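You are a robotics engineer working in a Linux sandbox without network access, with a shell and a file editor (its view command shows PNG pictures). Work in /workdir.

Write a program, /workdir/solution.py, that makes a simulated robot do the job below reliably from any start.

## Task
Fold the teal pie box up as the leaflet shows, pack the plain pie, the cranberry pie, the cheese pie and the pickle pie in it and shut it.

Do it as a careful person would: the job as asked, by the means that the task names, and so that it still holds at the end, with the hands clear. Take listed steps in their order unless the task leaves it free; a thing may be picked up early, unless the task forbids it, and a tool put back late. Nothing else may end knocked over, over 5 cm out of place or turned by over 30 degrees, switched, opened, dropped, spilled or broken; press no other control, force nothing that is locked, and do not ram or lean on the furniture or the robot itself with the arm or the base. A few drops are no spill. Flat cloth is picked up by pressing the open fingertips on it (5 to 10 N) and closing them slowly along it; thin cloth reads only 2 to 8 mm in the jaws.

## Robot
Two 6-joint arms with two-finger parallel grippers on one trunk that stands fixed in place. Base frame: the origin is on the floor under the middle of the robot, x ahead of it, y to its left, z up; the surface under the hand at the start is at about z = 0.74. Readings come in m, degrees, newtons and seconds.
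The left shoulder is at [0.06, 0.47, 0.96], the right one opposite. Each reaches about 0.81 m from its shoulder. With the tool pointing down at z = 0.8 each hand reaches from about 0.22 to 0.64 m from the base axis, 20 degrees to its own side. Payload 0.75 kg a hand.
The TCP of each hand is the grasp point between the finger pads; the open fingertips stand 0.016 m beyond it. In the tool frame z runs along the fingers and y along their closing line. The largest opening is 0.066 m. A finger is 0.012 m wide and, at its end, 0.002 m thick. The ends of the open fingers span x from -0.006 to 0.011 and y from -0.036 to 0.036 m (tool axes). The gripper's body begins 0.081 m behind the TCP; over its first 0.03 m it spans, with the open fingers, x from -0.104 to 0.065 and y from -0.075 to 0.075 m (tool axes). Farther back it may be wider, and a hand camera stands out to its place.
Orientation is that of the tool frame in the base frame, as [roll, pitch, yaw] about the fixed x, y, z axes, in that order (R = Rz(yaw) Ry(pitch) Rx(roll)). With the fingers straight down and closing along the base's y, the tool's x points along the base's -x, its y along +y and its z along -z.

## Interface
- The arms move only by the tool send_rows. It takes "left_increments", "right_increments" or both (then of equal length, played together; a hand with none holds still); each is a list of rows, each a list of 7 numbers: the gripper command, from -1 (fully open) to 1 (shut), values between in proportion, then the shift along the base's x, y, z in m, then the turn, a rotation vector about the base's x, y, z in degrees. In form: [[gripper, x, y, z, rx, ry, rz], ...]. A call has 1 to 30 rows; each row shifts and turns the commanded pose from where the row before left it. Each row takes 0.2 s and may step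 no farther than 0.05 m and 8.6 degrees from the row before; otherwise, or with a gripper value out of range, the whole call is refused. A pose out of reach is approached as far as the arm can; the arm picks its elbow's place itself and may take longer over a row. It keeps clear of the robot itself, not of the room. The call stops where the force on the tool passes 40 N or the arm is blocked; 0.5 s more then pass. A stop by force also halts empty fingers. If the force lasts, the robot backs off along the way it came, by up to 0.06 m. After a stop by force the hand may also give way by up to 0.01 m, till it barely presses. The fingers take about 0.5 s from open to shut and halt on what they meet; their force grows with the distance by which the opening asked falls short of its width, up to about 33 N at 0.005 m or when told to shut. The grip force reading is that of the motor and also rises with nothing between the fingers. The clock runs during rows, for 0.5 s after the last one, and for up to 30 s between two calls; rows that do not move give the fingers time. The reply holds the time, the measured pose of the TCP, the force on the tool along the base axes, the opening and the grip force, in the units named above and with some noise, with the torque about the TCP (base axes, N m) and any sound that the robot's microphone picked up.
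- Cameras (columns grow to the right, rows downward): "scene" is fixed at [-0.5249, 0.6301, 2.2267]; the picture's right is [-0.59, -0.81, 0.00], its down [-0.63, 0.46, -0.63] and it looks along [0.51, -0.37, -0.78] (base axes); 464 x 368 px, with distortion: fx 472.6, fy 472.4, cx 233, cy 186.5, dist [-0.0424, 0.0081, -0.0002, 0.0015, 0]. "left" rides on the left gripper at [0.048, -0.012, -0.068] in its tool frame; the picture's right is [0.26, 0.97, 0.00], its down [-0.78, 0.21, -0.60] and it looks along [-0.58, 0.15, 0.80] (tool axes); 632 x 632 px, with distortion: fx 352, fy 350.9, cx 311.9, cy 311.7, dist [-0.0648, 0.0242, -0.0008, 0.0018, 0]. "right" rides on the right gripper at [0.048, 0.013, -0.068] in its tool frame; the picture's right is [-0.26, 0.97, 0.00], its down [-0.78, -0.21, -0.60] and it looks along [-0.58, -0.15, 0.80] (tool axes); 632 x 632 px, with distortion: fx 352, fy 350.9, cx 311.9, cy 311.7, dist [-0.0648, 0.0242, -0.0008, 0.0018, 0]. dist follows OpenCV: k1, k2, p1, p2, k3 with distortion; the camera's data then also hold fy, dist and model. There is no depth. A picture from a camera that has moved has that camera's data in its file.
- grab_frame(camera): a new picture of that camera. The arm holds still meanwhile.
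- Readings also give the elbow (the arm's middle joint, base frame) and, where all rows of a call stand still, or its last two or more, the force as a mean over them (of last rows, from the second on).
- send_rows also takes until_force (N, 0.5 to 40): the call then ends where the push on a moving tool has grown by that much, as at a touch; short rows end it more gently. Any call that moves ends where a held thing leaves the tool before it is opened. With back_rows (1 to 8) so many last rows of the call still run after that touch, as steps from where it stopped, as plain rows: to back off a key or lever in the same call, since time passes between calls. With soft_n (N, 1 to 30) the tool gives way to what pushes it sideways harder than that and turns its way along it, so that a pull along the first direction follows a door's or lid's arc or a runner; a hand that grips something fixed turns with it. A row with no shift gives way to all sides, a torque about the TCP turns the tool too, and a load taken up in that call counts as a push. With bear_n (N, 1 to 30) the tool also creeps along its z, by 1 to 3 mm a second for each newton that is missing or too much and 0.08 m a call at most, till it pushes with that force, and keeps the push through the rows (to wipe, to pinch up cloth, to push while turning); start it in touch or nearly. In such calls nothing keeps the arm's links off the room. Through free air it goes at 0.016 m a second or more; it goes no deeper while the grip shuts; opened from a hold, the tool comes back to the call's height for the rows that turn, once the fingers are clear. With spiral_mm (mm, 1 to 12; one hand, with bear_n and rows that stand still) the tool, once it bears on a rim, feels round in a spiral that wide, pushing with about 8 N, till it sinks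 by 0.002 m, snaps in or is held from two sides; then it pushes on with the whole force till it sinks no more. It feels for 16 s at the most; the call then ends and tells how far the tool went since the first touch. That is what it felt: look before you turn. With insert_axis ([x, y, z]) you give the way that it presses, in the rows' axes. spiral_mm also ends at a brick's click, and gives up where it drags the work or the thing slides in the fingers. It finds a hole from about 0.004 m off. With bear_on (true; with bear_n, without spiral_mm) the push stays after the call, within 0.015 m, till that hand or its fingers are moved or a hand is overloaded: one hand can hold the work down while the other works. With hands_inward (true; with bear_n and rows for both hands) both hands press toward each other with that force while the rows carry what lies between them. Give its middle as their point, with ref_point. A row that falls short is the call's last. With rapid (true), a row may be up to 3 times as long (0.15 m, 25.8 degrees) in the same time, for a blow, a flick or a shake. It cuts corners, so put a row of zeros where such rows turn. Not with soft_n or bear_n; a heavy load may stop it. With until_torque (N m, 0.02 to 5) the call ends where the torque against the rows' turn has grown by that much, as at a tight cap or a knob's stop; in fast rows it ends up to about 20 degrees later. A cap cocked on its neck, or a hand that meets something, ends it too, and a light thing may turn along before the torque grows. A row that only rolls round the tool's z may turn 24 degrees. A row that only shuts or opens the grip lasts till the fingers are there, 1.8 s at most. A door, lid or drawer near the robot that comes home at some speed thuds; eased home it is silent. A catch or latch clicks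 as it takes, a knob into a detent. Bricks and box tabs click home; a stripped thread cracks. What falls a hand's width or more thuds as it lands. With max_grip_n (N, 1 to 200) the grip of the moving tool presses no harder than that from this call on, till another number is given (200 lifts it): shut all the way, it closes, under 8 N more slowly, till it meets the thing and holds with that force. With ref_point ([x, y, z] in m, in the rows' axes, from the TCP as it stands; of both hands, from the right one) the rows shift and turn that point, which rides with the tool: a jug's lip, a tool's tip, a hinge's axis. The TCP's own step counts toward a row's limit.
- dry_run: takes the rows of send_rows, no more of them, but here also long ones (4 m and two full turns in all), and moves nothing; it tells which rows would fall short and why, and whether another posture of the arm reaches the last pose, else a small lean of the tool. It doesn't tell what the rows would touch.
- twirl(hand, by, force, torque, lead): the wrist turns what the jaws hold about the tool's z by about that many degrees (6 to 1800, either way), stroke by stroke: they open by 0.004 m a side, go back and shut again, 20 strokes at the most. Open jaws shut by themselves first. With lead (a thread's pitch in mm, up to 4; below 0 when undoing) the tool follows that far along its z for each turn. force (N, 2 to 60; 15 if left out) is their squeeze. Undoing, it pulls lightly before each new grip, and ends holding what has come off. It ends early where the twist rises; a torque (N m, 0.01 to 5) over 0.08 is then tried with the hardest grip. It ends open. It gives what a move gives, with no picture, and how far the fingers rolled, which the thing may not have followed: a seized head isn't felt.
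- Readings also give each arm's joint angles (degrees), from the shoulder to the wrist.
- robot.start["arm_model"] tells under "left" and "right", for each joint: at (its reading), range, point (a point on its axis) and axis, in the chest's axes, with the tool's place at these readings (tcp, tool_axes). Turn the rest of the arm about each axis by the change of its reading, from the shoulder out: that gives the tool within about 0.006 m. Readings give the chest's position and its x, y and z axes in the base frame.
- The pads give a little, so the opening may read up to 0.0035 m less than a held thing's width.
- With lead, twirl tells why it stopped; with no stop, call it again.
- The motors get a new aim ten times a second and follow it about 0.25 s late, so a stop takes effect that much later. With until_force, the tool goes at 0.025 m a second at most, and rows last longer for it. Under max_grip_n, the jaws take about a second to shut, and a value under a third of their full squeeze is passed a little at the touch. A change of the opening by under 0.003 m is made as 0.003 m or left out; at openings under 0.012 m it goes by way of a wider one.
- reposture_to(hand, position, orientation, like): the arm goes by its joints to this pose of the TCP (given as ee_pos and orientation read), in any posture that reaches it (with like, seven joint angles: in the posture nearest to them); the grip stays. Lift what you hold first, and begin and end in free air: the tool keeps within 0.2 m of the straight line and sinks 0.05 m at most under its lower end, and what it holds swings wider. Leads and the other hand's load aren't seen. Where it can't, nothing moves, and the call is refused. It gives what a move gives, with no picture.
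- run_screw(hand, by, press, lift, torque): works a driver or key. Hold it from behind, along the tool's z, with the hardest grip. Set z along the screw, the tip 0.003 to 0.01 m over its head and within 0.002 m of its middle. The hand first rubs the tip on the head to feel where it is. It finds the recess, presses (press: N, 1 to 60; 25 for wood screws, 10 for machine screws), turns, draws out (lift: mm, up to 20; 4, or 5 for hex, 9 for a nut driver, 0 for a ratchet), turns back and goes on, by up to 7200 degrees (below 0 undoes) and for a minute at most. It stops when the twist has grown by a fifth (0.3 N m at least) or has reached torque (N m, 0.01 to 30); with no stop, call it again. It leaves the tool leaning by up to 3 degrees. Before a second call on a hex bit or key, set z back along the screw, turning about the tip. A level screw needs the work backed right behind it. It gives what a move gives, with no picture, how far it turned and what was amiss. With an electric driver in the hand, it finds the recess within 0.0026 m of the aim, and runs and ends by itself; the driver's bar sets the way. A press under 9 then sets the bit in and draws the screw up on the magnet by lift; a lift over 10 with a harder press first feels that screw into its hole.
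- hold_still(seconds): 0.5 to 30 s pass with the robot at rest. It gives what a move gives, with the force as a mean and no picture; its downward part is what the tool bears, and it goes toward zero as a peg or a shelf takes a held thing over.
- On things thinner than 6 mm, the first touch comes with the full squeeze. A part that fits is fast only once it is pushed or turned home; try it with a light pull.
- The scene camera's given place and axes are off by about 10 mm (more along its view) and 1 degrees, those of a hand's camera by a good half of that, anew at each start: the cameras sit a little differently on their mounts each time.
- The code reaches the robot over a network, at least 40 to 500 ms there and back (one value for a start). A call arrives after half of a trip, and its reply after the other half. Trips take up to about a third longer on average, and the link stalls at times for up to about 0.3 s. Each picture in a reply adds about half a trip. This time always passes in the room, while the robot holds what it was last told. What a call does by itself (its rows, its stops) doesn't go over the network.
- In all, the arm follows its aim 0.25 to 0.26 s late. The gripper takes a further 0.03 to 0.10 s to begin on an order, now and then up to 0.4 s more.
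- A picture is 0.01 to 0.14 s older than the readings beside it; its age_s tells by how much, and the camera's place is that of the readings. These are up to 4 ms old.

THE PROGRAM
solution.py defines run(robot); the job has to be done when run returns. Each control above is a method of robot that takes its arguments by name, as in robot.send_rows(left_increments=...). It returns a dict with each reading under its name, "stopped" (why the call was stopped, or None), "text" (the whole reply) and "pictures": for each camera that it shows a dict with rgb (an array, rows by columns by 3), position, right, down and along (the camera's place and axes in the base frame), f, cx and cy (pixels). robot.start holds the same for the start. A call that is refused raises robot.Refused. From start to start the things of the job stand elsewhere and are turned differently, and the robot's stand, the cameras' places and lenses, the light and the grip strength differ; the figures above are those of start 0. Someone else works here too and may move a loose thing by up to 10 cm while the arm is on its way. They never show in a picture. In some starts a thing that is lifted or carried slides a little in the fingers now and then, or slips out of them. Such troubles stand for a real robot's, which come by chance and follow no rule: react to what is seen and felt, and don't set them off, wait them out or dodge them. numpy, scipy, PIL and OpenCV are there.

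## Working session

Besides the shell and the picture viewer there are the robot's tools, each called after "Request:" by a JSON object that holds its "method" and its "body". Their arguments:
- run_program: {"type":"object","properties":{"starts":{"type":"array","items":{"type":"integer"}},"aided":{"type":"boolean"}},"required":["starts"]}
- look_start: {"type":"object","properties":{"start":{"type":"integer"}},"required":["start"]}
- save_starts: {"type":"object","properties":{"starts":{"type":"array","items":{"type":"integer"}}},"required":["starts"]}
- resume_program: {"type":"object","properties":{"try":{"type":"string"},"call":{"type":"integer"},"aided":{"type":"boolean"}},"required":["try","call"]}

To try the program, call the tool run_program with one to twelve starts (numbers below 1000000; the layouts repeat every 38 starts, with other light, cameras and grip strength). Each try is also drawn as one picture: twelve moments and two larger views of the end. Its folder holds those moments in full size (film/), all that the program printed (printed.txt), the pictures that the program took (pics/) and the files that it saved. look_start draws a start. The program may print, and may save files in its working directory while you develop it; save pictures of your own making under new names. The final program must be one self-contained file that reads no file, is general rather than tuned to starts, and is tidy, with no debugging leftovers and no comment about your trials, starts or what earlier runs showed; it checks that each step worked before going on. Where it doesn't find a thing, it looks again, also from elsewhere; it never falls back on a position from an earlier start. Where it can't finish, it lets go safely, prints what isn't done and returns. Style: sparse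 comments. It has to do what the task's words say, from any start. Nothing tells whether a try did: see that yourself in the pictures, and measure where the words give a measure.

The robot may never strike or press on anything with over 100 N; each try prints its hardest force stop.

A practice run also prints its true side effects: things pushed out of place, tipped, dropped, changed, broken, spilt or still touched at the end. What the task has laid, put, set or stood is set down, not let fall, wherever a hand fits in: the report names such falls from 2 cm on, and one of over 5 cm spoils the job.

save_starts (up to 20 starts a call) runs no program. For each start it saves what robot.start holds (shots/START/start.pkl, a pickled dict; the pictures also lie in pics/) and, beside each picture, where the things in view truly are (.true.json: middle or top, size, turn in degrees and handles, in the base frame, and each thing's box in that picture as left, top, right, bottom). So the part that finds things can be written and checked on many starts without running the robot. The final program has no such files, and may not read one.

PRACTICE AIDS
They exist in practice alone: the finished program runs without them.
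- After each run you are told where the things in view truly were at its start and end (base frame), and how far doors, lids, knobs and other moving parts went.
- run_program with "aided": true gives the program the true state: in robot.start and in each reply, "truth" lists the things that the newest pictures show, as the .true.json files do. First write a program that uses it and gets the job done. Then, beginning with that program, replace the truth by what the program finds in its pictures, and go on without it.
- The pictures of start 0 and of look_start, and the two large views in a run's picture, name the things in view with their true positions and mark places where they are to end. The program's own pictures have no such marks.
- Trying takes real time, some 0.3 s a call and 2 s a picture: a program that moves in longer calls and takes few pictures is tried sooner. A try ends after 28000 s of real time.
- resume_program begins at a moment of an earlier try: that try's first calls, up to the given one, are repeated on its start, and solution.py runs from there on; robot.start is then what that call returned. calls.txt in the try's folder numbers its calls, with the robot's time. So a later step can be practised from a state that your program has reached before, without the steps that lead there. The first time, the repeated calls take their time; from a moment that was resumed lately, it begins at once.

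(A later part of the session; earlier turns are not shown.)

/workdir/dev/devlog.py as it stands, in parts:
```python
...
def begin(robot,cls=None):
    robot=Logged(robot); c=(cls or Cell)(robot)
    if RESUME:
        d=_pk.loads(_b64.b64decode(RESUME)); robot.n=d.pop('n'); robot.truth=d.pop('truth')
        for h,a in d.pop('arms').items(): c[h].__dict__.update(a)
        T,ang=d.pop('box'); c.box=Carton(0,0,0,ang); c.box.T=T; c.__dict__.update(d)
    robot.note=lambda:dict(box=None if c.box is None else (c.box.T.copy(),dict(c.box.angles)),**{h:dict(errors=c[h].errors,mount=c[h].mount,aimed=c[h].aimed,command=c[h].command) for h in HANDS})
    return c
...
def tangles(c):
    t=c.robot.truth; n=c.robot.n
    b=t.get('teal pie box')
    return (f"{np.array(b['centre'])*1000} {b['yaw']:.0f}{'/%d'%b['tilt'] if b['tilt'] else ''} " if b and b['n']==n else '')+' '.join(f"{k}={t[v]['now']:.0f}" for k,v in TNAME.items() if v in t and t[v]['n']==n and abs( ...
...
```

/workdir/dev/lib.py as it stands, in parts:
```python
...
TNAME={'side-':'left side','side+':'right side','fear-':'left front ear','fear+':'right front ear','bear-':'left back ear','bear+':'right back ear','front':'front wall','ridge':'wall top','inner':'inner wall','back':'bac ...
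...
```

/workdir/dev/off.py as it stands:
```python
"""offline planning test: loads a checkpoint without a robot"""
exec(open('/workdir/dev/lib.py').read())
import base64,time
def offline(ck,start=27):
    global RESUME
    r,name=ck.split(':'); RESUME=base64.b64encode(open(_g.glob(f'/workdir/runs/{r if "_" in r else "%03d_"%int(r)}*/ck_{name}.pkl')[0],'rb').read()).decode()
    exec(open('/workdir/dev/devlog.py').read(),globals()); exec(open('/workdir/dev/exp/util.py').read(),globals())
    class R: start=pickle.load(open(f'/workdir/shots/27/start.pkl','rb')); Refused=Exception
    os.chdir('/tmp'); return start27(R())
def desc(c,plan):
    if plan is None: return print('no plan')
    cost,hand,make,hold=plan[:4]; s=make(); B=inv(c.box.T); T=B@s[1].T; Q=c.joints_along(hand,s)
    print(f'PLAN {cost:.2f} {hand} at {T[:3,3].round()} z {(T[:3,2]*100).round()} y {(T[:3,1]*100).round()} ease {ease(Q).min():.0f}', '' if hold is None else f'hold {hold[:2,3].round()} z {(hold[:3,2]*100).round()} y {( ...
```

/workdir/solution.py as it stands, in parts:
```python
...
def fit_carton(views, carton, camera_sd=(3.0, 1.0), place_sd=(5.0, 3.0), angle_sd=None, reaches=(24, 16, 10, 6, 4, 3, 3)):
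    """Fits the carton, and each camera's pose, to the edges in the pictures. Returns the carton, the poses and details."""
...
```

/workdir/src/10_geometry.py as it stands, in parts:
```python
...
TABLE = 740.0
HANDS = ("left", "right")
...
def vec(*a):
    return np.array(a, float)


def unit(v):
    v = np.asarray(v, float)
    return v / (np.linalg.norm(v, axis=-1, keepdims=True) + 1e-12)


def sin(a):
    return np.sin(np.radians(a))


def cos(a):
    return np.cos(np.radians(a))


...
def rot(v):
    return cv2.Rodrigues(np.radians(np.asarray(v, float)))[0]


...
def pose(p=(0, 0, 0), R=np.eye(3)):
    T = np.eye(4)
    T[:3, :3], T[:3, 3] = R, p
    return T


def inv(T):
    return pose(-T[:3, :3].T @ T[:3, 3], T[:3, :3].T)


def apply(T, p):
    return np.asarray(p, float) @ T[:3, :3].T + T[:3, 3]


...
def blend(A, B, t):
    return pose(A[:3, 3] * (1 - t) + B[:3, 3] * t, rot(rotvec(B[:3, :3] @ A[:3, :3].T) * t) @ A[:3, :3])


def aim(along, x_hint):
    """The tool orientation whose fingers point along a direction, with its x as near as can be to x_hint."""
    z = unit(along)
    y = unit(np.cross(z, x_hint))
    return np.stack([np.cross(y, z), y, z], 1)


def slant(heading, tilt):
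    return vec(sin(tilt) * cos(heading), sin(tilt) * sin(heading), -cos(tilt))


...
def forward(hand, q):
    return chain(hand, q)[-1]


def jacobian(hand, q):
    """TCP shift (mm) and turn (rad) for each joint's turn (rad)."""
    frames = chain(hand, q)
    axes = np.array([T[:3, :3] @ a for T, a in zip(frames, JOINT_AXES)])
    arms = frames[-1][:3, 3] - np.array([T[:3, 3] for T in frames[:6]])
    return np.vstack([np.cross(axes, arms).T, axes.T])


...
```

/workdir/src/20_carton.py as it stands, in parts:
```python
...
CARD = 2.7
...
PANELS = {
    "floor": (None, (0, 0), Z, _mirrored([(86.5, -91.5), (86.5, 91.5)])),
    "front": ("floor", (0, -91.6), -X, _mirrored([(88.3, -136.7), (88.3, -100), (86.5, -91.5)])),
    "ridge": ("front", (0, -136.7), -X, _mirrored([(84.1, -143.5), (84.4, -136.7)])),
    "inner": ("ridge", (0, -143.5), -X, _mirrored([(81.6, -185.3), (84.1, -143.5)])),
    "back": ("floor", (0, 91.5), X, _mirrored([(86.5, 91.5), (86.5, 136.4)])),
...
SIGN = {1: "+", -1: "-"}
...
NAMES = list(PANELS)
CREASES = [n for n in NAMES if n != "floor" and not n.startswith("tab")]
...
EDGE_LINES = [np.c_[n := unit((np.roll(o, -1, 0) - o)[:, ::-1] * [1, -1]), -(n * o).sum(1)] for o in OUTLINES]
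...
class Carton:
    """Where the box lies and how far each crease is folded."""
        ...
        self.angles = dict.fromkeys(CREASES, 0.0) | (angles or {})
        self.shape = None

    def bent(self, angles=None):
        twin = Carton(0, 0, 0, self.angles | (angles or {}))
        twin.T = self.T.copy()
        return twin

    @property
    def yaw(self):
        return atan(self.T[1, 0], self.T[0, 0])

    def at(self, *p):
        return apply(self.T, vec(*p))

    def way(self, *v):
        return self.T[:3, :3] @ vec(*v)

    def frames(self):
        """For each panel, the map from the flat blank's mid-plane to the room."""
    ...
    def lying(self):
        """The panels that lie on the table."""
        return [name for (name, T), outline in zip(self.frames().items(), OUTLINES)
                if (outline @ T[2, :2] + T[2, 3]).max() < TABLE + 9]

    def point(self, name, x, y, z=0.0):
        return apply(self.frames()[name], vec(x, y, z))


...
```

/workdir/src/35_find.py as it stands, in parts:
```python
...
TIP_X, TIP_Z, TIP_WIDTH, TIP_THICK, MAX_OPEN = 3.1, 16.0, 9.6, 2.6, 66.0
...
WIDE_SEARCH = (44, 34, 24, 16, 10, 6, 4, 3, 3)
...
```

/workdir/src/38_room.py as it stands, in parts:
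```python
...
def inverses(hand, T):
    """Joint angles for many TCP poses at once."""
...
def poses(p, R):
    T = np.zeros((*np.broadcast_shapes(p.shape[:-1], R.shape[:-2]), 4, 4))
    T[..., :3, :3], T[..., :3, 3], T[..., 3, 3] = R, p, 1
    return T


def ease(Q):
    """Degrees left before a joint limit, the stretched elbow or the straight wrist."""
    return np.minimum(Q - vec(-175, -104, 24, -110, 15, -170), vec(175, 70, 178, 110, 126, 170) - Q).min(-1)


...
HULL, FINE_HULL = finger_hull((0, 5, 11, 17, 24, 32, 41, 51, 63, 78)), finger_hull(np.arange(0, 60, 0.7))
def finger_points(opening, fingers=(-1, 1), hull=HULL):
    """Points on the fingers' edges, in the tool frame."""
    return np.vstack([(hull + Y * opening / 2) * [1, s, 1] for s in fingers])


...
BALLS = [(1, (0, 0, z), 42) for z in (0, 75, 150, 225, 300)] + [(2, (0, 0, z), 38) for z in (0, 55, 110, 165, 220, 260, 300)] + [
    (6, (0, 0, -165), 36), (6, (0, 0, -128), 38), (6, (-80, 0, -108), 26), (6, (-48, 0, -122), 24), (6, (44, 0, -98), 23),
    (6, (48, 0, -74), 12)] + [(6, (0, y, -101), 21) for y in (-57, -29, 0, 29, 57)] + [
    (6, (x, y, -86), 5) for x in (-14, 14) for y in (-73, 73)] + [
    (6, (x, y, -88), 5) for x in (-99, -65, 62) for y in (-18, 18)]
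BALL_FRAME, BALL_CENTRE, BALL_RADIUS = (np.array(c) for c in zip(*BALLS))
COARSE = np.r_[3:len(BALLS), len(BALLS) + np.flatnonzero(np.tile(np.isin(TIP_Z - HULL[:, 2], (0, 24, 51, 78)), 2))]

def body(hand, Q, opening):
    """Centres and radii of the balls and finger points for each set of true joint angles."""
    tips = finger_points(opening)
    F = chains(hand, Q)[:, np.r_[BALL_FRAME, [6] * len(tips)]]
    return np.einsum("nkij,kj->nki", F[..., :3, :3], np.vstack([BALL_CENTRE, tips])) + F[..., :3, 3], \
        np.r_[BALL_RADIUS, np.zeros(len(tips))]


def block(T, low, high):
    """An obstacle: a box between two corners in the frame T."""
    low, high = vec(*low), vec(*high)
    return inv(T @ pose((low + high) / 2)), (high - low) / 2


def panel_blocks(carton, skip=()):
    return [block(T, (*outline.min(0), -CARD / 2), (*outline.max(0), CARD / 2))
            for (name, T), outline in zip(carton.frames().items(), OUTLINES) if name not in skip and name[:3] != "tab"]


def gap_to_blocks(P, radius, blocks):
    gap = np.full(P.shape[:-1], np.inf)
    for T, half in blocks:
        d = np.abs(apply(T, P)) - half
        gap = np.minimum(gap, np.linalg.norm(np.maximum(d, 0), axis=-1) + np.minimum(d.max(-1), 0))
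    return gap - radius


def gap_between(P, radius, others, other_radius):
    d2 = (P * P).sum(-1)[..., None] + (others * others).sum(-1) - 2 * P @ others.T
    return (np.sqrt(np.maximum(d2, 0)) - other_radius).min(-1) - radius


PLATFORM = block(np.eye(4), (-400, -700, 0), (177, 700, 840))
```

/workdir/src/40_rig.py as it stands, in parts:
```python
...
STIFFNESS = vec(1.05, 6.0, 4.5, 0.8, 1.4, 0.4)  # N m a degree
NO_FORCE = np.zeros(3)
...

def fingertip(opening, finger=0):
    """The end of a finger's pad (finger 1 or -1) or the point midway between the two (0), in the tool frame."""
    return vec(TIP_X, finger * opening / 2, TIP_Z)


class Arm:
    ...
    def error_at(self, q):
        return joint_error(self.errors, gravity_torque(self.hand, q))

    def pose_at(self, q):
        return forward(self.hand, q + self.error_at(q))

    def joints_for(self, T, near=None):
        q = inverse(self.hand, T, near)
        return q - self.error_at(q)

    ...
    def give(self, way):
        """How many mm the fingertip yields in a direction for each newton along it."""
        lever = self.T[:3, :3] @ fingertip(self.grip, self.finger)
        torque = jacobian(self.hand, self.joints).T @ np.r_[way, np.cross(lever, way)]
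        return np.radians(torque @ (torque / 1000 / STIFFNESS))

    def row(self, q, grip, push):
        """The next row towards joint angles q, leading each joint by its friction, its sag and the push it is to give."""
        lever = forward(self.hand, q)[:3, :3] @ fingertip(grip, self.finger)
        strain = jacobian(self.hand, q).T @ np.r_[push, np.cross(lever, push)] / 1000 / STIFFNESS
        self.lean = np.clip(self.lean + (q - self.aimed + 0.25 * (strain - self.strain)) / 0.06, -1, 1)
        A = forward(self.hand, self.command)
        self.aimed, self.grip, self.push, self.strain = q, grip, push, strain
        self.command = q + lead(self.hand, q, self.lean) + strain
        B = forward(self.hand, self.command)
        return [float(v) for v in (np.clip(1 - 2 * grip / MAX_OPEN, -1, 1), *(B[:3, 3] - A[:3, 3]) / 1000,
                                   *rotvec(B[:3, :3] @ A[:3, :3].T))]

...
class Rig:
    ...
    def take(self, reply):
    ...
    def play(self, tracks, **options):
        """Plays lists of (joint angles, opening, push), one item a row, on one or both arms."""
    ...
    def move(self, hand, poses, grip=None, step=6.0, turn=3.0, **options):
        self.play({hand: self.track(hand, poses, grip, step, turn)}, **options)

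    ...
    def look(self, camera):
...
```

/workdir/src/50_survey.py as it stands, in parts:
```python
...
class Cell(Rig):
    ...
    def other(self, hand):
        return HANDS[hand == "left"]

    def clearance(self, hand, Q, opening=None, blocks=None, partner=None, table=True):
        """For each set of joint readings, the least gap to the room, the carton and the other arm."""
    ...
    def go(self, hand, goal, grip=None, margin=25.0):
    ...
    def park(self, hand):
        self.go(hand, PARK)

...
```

```bash
cd /workdir; python3 - <<'E'
s=open('src/40_rig.py').read()
s=s.replace('''def fingertip(''','''def strain_of(hand, q, point, push):
    """How far the joints yield when a point of the tool gives a push."""
    lever = forward(hand, q)[:3, :3] @ point
    return jacobian(hand, q).T @ np.r_[push, np.cross(lever, push)] / 1000 / STIFFNESS


def fingertip(''')
s=s.replace('''        lever = self.T[:3, :3] @ fingertip(self.grip, self.finger)
        torque = jacobian(self.hand, self.joints).T @ np.r_[way, np.cross(lever, way)]
        return np.radians(torque @ (torque / 1000 / STIFFNESS))
''','''        strain = strain_of(self.hand, self.joints, fingertip(self.grip, self.finger), way)
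        return 1000 * np.radians(strain @ (strain * STIFFNESS))
''')
s=s.replace('''        lever = forward(self.hand, q)[:3, :3] @ fingertip(grip, self.finger)
        strain = jacobian(self.hand, q).T @ np.r_[push, np.cross(lever, push)] / 1000 / STIFFNESS
''','''        strain = strain_of(self.hand, q, fingertip(grip, self.finger), push)
''')
open('src/40_rig.py','w').write(s)
E
cat > src/60_stroke.py <<'E'
# ---------------------------------------------------------------- planning strokes

Stop = namedtuple("Stop", "T opening push box")  # the tool's pose, its opening, the force it gives and the carton's shape
Plan = namedtuple("Plan", "cost hand finger stops hold")  # stops(box) gives the stroke; hold is the other hand's pose on the box
ORIENTATIONS = np.array([aim(slant(heading, tilt), vec(cos(spin), sin(spin), 0)) for tilt in range(0, 57, 7)
                         for heading in np.linspace(0, 360, 1 + int(45 * sin(tilt)), endpoint=False)
                         for spin in range(0, 360, 12)])
HOLDS = np.array([rot(Z * spin) @ rot(Y * tilt) @ aim(-Z, X) for spin in range(0, 360, 15) for tilt in range(-48, 49, 8)])
HOLD_FORCE = 20.0


def standing(R, opening, finger, p):
    """The tool's pose with the lowest corner of a finger (or, for 0, the point between the two) at p."""
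    points = finger_points(opening, (finger,) if finger else (-1, 1)) @ R.T
    t = R @ (fingertip(opening, finger) - X * TIP_WIDTH / 2 * np.clip(5 * R[2, 0], -1, 1))
    return pose(p - vec(t[0], t[1], points[:, 2].min()), R)


def touching(box, name, u, v, R, opening, finger, gap=0.0):
    """The tool's pose with a fingertip over the point (u, v) of a panel, so that the finger just meets its outer face."""
    F = box.frames()[name]
    T = pose(apply(F, vec(u, v, 0)) - R @ fingertip(opening, finger), R)
    P = apply(inv(F) @ T, finger_points(opening, (finger,) if finger else (-1, 1), FINE_HULL))
    lines = EDGE_LINES[NAMES.index(name)]
    over = (P[:, :2] @ lines[:, :2].T + lines[:, 2] < 0.3).all(1)
    return pose(-F[:3, 2] * (P[over, 2].max(initial=0) + CARD / 2 + gap)) @ T


def shifted(T, d):
    return pose(d) @ T


class Planner(Cell):
    """Chooses how the hands stand for a stroke, and plays it."""

    def __init__(self, robot):
        super().__init__(robot)
        self.holding = {}

    def reachable(self, hand, points, cost, opening=0.0, finger=0, orientations=ORIENTATIONS):
        """(cost, orientation) for those tool orientations with which a fingertip gets to all the points."""
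        R = orientations[np.isfinite(cost)]
        T = poses(np.array(points)[:, None] - R @ fingertip(opening, finger), R)
        room = ease(inverses(hand, T) - self[hand].errors[:6]).min(0)
        bulk = np.einsum("...ij,kj->...ki", T[..., :3, :3], BALL_CENTRE[ON_HAND]) + T[..., None, :3, 3]
        free = gap_to_blocks(bulk, BALL_RADIUS[ON_HAND], self.fixtures).min((0, 2)) > 5
        cost = cost[np.isfinite(cost)] + 6 / np.maximum(room, 1)
        return [(k, r) for k, r, ok in zip(cost, R, free & (room > 2)) if ok]

    def joints_along(self, hand, stops):
        Q = inverses(hand, np.array([s.T for s in stops]))
        smooth = np.abs(np.diff(Q, axis=0)).max(initial=0) < 90
        return Q if smooth and ease(Q - self[hand].error_at(Q[len(Q) // 2])).min() > 2 else None

    def room_along(self, hand, Q, stops, touched):
        """The least gap, beyond what is needed, between the arm and all that it is not to touch on its way."""
        least, n = np.inf, len(BALLS) - 2
        for q, stop in zip(Q, stops):
            P, radius = body(hand, q, stop.opening)
            P, radius = P[0, 2:], radius[2:]
            least = min(least, gap_to_blocks(P, radius, self.fixtures).min() - 7, (P[:n, 2] - radius[:n]).min() - TABLE - 6,
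                        gap_to_blocks(P[:n], radius[:n], panel_blocks(stop.box)).min() - 5,
                        gap_to_blocks(P[n:], 0, panel_blocks(stop.box, touched)).min() - 3)
            if least < 0:
                break
        return least

    def hold_options(self, hand, spots):
        """Ways to press the carton on the table with both open fingertips, best first, as (cost, pose in the box frame)."""
        options = []
        for k, spot in spots:
            points = [self.box.at(*spot, CARD), self.box.at(*spot, 50)]
            options += [(c, inv(self.box.T) @ standing(R, MAX_OPEN, 0, points[0]))
                        for c, R in self.reachable(hand, points, k + 0.3 * (1 + HOLDS[:, 2, 2]), MAX_OPEN, 0, HOLDS)]
        options.sort(key=lambda o: o[0])
        now = self.holding.get(hand)
        if now is not None:
            options[:0] = [(k / 2, now) for k, spot in spots if np.linalg.norm(apply(now, fingertip(0))[:2] - spot) < 8][:1]
        return options

    def choose(self, hand, options, touched, spots=None, tries=40):
        """The best of the strokes (cost, finger, stops) that fits, with a place for the other hand to hold the carton."""
        mate, n = self.other(hand), len(BALLS)
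        holds = self.hold_options(mate, spots) if spots else []
        if spots and not holds:
            return None
        if holds:
            bodies, radius = body(mate, inverses(mate, np.array([self.box.T @ T for _, T in holds])), MAX_OPEN)
            fits = (gap_to_blocks(bodies[:, 2:], radius[2:], self.fixtures).min(1) > 8) & \
                   ((bodies[:, :n, 2] - radius[:n]).min(1) > TABLE + 8)
        plans = []
        for cost, finger, make in sorted(options, key=lambda o: o[0])[:tries]:
            if len(plans) >= 5 or plans and cost > min(p.cost for p in plans):
                break
            stops = make(self.box)
            Q = self.joints_along(hand, stops)
            room = -1 if Q is None else self.room_along(hand, Q, stops, touched)
            if room < 0:
                continue
            cost += 2 / (room + 2)
            if not holds:
                plans.append(Plan(cost, hand, finger, make, None))
                continue
            swept = [(body(hand, q, s.opening), 0) for q, s in zip(Q, stops)]
            swept += [(body(hand, q + strain_of(hand, q, fingertip(s.opening, finger), s.push), s.opening), 17)
                      for q, s in list(zip(Q, stops))[::2] if s.push.any()]
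            P, r = np.vstack([p[0, COARSE] for (p, _), _ in swept]), np.concatenate([r[COARSE] - k for (_, r), k in swept])
            raised = [b for s in stops[::3] + stops[-1:] for b in panel_blocks(s.box, s.box.lying())]
            index = np.flatnonzero(fits)
            for chunk in np.array_split(index, len(index) // 25 + 1):
                chunk = chunk[gap_between(bodies[chunk][:, COARSE], radius[COARSE], P, r).min(1, initial=np.inf) > 22]
                chunk = chunk[gap_to_blocks(bodies[chunk], radius, raised).min(1, initial=np.inf) > 8]
                if len(chunk):
                    plans.append(Plan(cost + holds[chunk[0]][0], hand, finger, make, holds[chunk[0]][1]))
                    break
        return min(plans, key=lambda p: p.cost, default=None)

    def let_go(self, hand):
        if self.holding.pop(hand, None) is not None:
            self.move(hand, [self[hand].T, shifted(self[hand].T, Z * 12), shifted(self[hand].T, Z * 45)], step=8)

    def arrange(self, goals):
        """Brings one or both hands to (pose, opening) through free air, getting the other arm out of the way if need be."""
        joints = {h: self[h].joints_for(T) for h, (T, _) in goals.items()}
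        order = list(goals)
        if len(order) == 2 and self.clearance(order[0], joints[order[0]], blocks=[])[0] < 25:
            order.reverse()
        for hand in order:
            mate = self.other(hand)
            if mate not in self.holding and self.clearance(hand, joints[hand], blocks=[], table=False)[0] < 4:
                self.park(mate)
            self.go(hand, joints[hand], goals[hand][1], margin=20)

    def press_down(self, hand, hold, force=HOLD_FORCE):
        T = self.box.T @ hold
        self[hand].finger = 0
        self.move(hand, [shifted(T, Z * 8), T, (T, -Z * force)], step=6)
        self.holding[hand] = hold

    def take_up(self, plan):
        """Sets the holding hand down and brings the working hand to the start of its stroke."""
        hand, mate, first = plan.hand, self.other(plan.hand), plan.stops(self.box)[0]
        self.let_go(hand)
        if plan.hold is None or plan.hold is not self.holding.get(mate):
            self.let_go(mate)
        if plan.hold is not None and mate not in self.holding:
            self.arrange({mate: (shifted(self.box.T @ plan.hold, Z * 45), MAX_OPEN), hand: (first.T, first.opening)})
            self.press_down(mate, plan.hold)
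        else:
            self.arrange({hand: (first.T, first.opening)})
        self[hand].finger = plan.finger

    def stroke(self, hand, stops, step=5.0, turn=3.0, **options):
        """Plays the stops, while a holding hand pushes back."""
        track, start = [], None
        for stop in stops:
            track += self.track(hand, [(stop.T, stop.push)], stop.opening, step, turn, start)
            start = track[-1]
        tracks, mate = {hand: track}, self[self.other(hand)]
        if mate.hand in self.holding:
            tracks[mate.hand] = [(mate.aimed, mate.grip, -Z * HOLD_FORCE - 0.6 * push * [1, 1, 0]) for _, _, push in track]
        self.play(tracks, **options)

    def drive(self, hand, stops, panel, most=8.0):
        """Pushes a panel through the stops, harder or softer as the finger lags or leads. False if the finger slipped off."""
        arm, extra = self[hand], 0.0
        for stop in stops:
            way = stop.box.frames()[panel][:3, 2]
            self.stroke(hand, [stop._replace(push=stop.push + extra * way)], step=4)
            if arm.lag @ way < -13 or np.linalg.norm(arm.lag) > 22:
                return False
            extra = np.clip(extra + 0.8 * (arm.lag @ way) / arm.give(way), -stop.push @ way, most)
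        return True

    def pause(self, seconds):
        for part in np.diff(np.r_[np.arange(0, seconds, 30), seconds]):
            self.take(self.robot.hold_still(seconds=max(float(part), 0.5)))

    def slide_box(self, target):
        """Drags the carton to a pose with two fingertips pressed on its floor. False if no hand can."""
        way = [blend(self.box.T, target, t) for t in np.linspace(0, 1, 5)]
        force = -12 * Z + 3.6 * unit(target[:3, 3] - self.box.T[:3, 3])

        def stops(box, hold):
            shapes = [box.moved(T) for T in way]
            return [Stop(shifted(way[0] @ hold, Z * 45), MAX_OPEN, NO_FORCE, box)] + \
                [Stop(b.T @ hold, MAX_OPEN, force, b) for b in shapes] + \
                [Stop(shifted(target @ hold, Z * 45), MAX_OPEN, NO_FORCE, shapes[-1])]

        spots = [(np.hypot(x, y) / 100, vec(x, y)) for x in (-30, 0, 30) for y in (-40, 0, 40)]
        plans = [self.choose(h, [(k, 0, lambda box, hold=hold: stops(box, hold)) for k, hold in self.hold_options(h, spots)],
                             self.box.lying(), tries=150) for h in HANDS]
        plan = min(filter(None, plans), key=lambda p: p.cost, default=None)
        if plan is None:
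            return False
        self.take_up(plan)
        hand, path = plan.hand, plan.stops(self.box)
        mate = self.other(hand)
        if self.clearance(hand, self.joints_along(hand, path), blocks=[], table=False).min() < 10 or \
                min(self.clearance(mate, self[mate].aimed, blocks=panel_blocks(s.box), table=False)[0] for s in path) < 15:
            self.park(mate)
        self.press_down(hand, inv(self.box.T) @ path[1].T, 12)
        self.stroke(hand, path[1:-1], step=6, turn=1.5)
        self.box = path[-1].box
        self.let_go(hand)
        self.observe(hand)
        return True
E
cat > src/70_fold.py <<'E'
# ---------------------------------------------------------------- folding

HOOK_OPENING = 44.0
CREASE_LENGTH = {name: 40.0 if "ear" in name else 160.0 if name[:4] in ("wing", "flap") else 176.0 for name in CREASES}

# A free edge by which a crease is folded: the panel it belongs to, the way to the crease, and places along it with their holds.
Edge = namedtuple("Edge", "crease panel inward places")


def rest_after(peak):
    return max(0.6 * (peak - 15), 0)


def side_edge(s):
    return Edge("side" + SIGN[s], "side" + SIGN[s], -s * X, [
        (vec(s * 131.85, y), [(abs(dx - 25) / 60 + abs(dy) / 25, vec(-s * dx, y + dy))
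                              for dx in (0, 25, 45) for dy in (-25, 0, 25) if abs(y + dy) < 70]) for y in (-65, -30, 0, 30, 65)])


def ear_edge(s, ear):
    end = -1 if ear == "fear" else 1
    return Edge("side" + SIGN[s], ear + SIGN[s], -s * X, [
        (vec(s * 130, end * 116), [(abs(dx - 25) / 60 + (110 - y) / 40, vec(-s * dx, end * y))
                                   for dx in (0, 25, 45) for y in (110, 90, 70)])])


def pad_cost(box, inward, finger, lean_wanted):
    """How well each tool orientation turns a finger's pad to an edge, leaning back from it like a spatula."""
    pad = -finger * ORIENTATIONS[:, :, 1]
    lean = np.degrees(np.arcsin(pad[:, 2]))
    askew = np.degrees(np.arccos(np.clip(unit(pad[:, :2]) @ box.way(*inward)[:2], -1, 1)))
    roll = np.degrees(np.arcsin(np.abs(ORIENTATIONS[:, 2, 0])))
    cost = ((lean - lean_wanted) / 16) ** 2 + (askew / 22) ** 2 + (roll / 45) ** 2
    return np.where((lean > 7) & (lean < lean_wanted + 14) & (askew < 26), cost, np.inf)


def crease_force(box, crease, p, bend):
    """The force at p that holds a crease bent so far beyond its rest."""
    F = box.frames()[crease]
    way = np.cross(F[:3, :3] @ PANELS[crease][2], p - apply(F, vec(*PANELS[crease][1], 0)))
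    return way / (way @ way) * CREASE_LENGTH[crease] * np.clip(bend / 42, 0, 0.9)


def nip_stops(box, edge, place, R, finger, top, preload):
    """A fingertip presses on the cut edge of an ear and takes it up by friction, and the side with it."""
    inward = box.way(*edge.inward)
    p = box.point(edge.panel, *place, -CARD / 2)

    def stop(p, push=NO_FORCE, shape=box):
        return Stop(standing(R, HOOK_OPENING, finger, p), HOOK_OPENING, push, shape)

    stops = [stop(p - inward * 11 + Z * 32), stop(p - inward * 7), stop(p - inward * 7, -Z * 3), stop(p, inward - Z * 2),
             stop(p, inward * preload - Z * 2)]
    for angle in np.linspace(0, top, 6)[1:]:
        shape = box.bent({edge.crease: angle, edge.panel: min(angle * 1.5, 260 / preload)})
        p = shape.point(edge.panel, *place, -CARD / 2)
        stops.append(stop(p, shape.frames()[edge.crease][:3, :3] @ (edge.inward * preload + Z), shape))
    after = box.bent({edge.crease: rest_after(top)})
    return stops + [stop(p, NO_FORCE, shape), stop(p - inward * 15 + Z * 12, NO_FORCE, after)]


def hooked(box, edge, place, R, finger, gap=0.0, depth=13.0):
    """The tool's pose with a finger reaching round a panel's free edge to its outer face."""
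    F = box.frames()[edge.panel][:3, :3]
    pad = -finger * R[:, 1]
    share = pad @ F[:, 2] if pad @ F @ edge.inward > 0 else 1.0
    for d in np.arange(depth, -1, -1.0):
        T = touching(box, edge.panel, *(place + edge.inward[:2] * d * share), R, HOOK_OPENING, finger)
        if apply(T, finger_points(HOOK_OPENING))[:, 2].min() > TABLE + 0.5:
            break
    return shifted(T, -box.way(*edge.inward) * gap)


def hook_stops(box, edge, place, R, finger, peak):
    """A finger gets behind a panel that stands ajar and folds it to the peak angle. The last four stops let it go."""
    start, pad = box.angles[edge.crease], -finger * R[:, 1]
    up = unit(np.cross(pad, box.way(*PANELS[edge.crease][2])))
    up *= np.sign(up[2])
    first = hooked(box, edge, place, R, finger, 7)
    stops = [Stop(shifted(first, up * 32), HOOK_OPENING, NO_FORCE, box), Stop(first, HOOK_OPENING, NO_FORCE, box)]
    for angle in np.r_[start, np.linspace(start + 6, peak, int((peak - start) / 14) + 2)]:
        shape = box.bent({edge.crease: angle})
        T = hooked(shape, edge, place, R, finger)
        force = crease_force(shape, edge.crease, apply(T, fingertip(HOOK_OPENING, finger)), (angle - start + 3) * (1 + (start < 25)))
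        along = shape.frames()[edge.panel][:3, :3] @ edge.inward
        stops.append(Stop(T, HOOK_OPENING, force + along * np.linalg.norm(force) * np.clip(pad @ along / (pad @ unit(force)), 0, 1.5),
                          shape))
    rest = rest_after(peak)
    for angle, share in (((2 * peak + rest) / 3, 0.5), ((peak + 2 * rest) / 3, 0.2), (rest, 0)):
        shape = box.bent({edge.crease: angle})
        T = hooked(shape, edge, place, R, finger, 6 * (angle == rest))
        stops.append(Stop(T, HOOK_OPENING, share * crease_force(shape, edge.crease, apply(T, fingertip(HOOK_OPENING, finger)), 60), shape))
    return stops + [Stop(shifted(stops[-1].T, up * 40), HOOK_OPENING, NO_FORCE, shape)]


class Folder(Planner):
    def plan_edge(self, edges, stops, angles, lean, **how):
        """The best plan, over edges, places, hands and fingers, for a stroke on a free edge; None if there is none."""
        groups, turn = [], self.box.T[:3, :3].T
        for edge in edges:
            for place, spots in edge.places:
                points = [self.box.bent({edge.crease: a}).point(edge.panel, *place) for a in angles]
                for hand in HANDS:
                    options = [(cost, finger, lambda box, R=turn @ R, finger=finger, place=place, edge=edge:
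                                stops(box, edge, place, box.T[:3, :3] @ R, finger, **how))
                               for finger in (1, -1) for cost, R in self.reachable(
                                   hand, points, pad_cost(self.box, edge.inward, finger, lean), HOOK_OPENING, finger)]
                    if options:
                        groups.append((min(o[0] for o in options), hand, options, [edge.panel, edge.crease], spots))
        best = None
        for least, *rest in sorted(groups, key=lambda g: g[0]):
            if best is None or least < best.cost:
                plan = self.choose(*rest)
                best = plan if plan and (best is None or plan.cost < best.cost) else best
        return best

    def plan_nip(self, s, top=42, preload=12):
        return self.plan_edge([ear_edge(s, "fear"), ear_edge(s, "bear")], nip_stops, (0, top), 14, top=top, preload=preload)

    def plan_hook(self, edge, peak):
        return self.plan_edge([edge], hook_stops, (self.box.angles[edge.crease], 60, peak), 25, peak=peak)

    def nip(self, plan):
        self.take_up(plan)
        self.observe(plan.hand)
        arm, stops = self[plan.hand], plan.stops(self.box)
        for part in (stops[1:3], stops[3:4], stops[4:5]):
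            self.stroke(arm.hand, part, step=3.5)
        for stop in stops[5:-2]:
            self.stroke(arm.hand, [stop], step=3)
            self.trace(arm.hand)
            if np.linalg.norm(arm.lag) > 14:
                self.stroke(arm.hand, [Stop(shifted(arm.T, Z * k), arm.grip, NO_FORCE, None) for k in (10, 30)])
                break
        else:
            self.stroke(arm.hand, stops[-2:])
            self.box = stops[-1].box
        self.observe(arm.hand)

    def hook(self, plan, panel, seconds):
        self.take_up(plan)
        self.observe(plan.hand)
        arm, stops = self[plan.hand], plan.stops(self.box)
        self.stroke(arm.hand, stops[1:2])
        if self.drive(arm.hand, stops[2:-4] + stops[-5:-4], panel):
            self.trace(arm.hand)
            self.pause(seconds)
            self.stroke(arm.hand, stops[-4:], step=7)
            self.box = stops[-1].box
        else:
            self.stroke(arm.hand, [Stop(shifted(arm.T, Z * k), arm.grip, NO_FORCE, None) for k in (10, 40)])
        self.observe(arm.hand)
E
python3 - <<'E'
s=open('/workdir/src/38_room.py').read()
s=s.replace("COARSE = ","ON_HAND = BALL_FRAME == 6\nCOARSE = ")
open('/workdir/src/38_room.py','w').write(s)
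s=open('/workdir/src/20_carton.py').read()
s=s.replace('''    @property
    def yaw''','''    def moved(self, T):
        twin = self.bent()
        twin.T = T
        return twin

    @property
    def yaw''')
open('/workdir/src/20_carton.py','w').write(s)
E
cat > dev/exp/util.py <<'E'
import time as _t
def lagof(c,h): return inv(c.box.T)[:3,:3]@c[h].lag
def desc(c,plan):
    if plan is None: return print('no plan')
    s=plan.stops(c.box); T=inv(c.box.T)@s[1].T; Q=c.joints_along(plan.hand,s); hold=plan.hold; I=lambda v:np.round(v).astype(int).tolist()
    print(f'PLAN {plan.cost:.2f} {plan.hand} at {I(T[:3,3])} z {I(T[:3,2]*100)} y {I(T[:3,1]*100)} ease {-1 if Q is None else ease(Q).min():.0f}', '' if hold is None else f'hold {I(hold[:2,3])} z {I(hold[:3,2]*100)} y {I(hold[:2,1]*100)}')
class Dev(globals().get('Job',Folder)):
    def observe(c,hand,*a,**k):
        v=c.look(hand); t=c.robot.truth
        ang={k:t[n]['now'] for k,n in TNAME.items() if n in t and t[n]['n']==c.robot.n}
        b,(T,),info=fit_carton([v],c.box.bent(ang),(1.0,0.2),(8.0,4.0),{k:3.0 for k,a in c.box.bent(ang).angles.items() if abs(a)>5},reaches=WIDE_SEARCH)
        print(c.robot.n,' see',hand[0],b.T[:2,3],round(b.yaw,1),f"{info['hits']}/{info['sought']}",'||',tangles(c))
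        c.box=b.bent(c.box.angles|ang) if info['hits']>40 else c.box.bent(ang)
    def trace(c,hand,tag=''): tr(c,hand,f'  {tag} lag {lagof(c,hand)} F {(inv(c.box.T)[:3,:3]@c[hand].push)}')
    def take_up(c,plan): desc(c,plan); super().take_up(plan)
def tr(c,cam,tag=''):
    c.look(cam); print(c.robot.n,tag,'||',tangles(c))
def start27(robot,cls=None):
    c=begin(robot,cls or Dev)
    if len(c.fixtures)==1:
        c.fixtures=[PLATFORM,block(pose((415,-309,TABLE),rot(Z*100)),(-95,-95,0),(95,95,8)),block(pose((415,-309,TABLE),rot(Z*100)),(-72,-72,0),(72,72,37)),
                    block(pose((560,60,TABLE),rot(Z*-8)@rot(Y*35)),(0,-220,0),(50,220,320))]
    return c
def low(c,h,q=None):
    P=apply(inv(c.box.T)@(c[h].T if q is None else c[h].pose_at(q)),finger_points(c[h].opening)); return P[P[:,2].argmin()]
E
sed -i '/^def desc/,$d' dev/off.py
cat > /tmp/t.py <<'E'
exec(open('/workdir/dev/off.py').read())
c=offline('32:p2'); c.holding={}
for x,y,yaw in ((359,61,-9),(380,40,0),(400,40,0),(410,20,0),(410,60,0),(400,40,-10),(400,40,10)):
    c.box=Carton(x,y,yaw,{'side+':75}); t=time.time()
    print(x,y,yaw); desc(c,c.plan_nip(-1)); c.box=c.box.bent({'side-':14}); desc(c,c.plan_hook(side_edge(-1),140)); print('   ',round(time.time()-t,1))
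E
python3 /tmp/t.py
```

```text
359 61 -9
PLAN 3.59 left at [-118, 116, 20] z [2, -57, -82] y [-90, 35, -26] ease 15 hold [23, 86] z [23, 60, -77] y [-93, 36]
no plan
    2.1
380 40 0
PLAN 2.81 right at [-119, 117, 22] z [-3, 67, -74] y [-93, -30, -23] ease 10 hold [30, 111] z [-39, -11, -91] y [-26, 97]
no plan
    6.4
400 40 0
PLAN 1.23 left at [-119, -121, 22] z [16, -32, -93] y [97, -10, 20] ease 20 hold [25, -117] z [0, 74, -67] y [-100, 0]
PLAN 3.28 right at [-119, 30, 24] z [16, 32, -93] y [-97, -10, -20] ease 18 hold [2, 64] z [-17, -62, -77] y [-97, 26]
    92.0
410 20 0
PLAN 1.26 left at [-120, -118, 23] z [26, -24, -93] y [96, 10, 25] ease 14 hold [25, -114] z [0, 64, -77] y [-100, 0]
PLAN 2.61 right at [-119, 27, 24] z [26, 24, -93] y [-96, 10, -25] ease 21 hold [25, 62] z [0, -53, -85] y [-100, 0]
    80.6
410 60 0
PLAN 1.08 right at [-120, -111, 21] z [24, 0, -97] y [-97, -10, -24] ease 29 hold [25, -106] z [0, -64, -77] y [100, 0]
PLAN 2.59 right at [-119, -33, 24] z [26, 24, -93] y [-96, 10, -25] ease 18 hold [25, 2] z [0, -53, -85] y [-100, 0]
    66.1
400 40 -10
PLAN 2.07 right at [-122, 116, 25] z [24, 52, -82] y [-95, -7, -32] ease 5 hold [25, 115] z [-4, -41, -91] y [-100, 9]
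PLAN 3.19 left at [-119, 71, 22] z [22, -9, -97] y [-97, -7, -22] ease 9 hold [24, 31] z [6, 64, -77] y [100, -9]
    64.9
400 40 10
PLAN 1.18 left at [-120, -121, 23] z [22, -28, -93] y [97, -7, 25] ease 13 hold [26, -117] z [-5, 53, -85] y [100, 9]
PLAN 2.88 right at [-120, -33, 25] z [30, 19, -93] y [93, 13, 33] ease 12 hold [4, 3] z [-27, -58, -77] y [-91, 42]
    78.2
```

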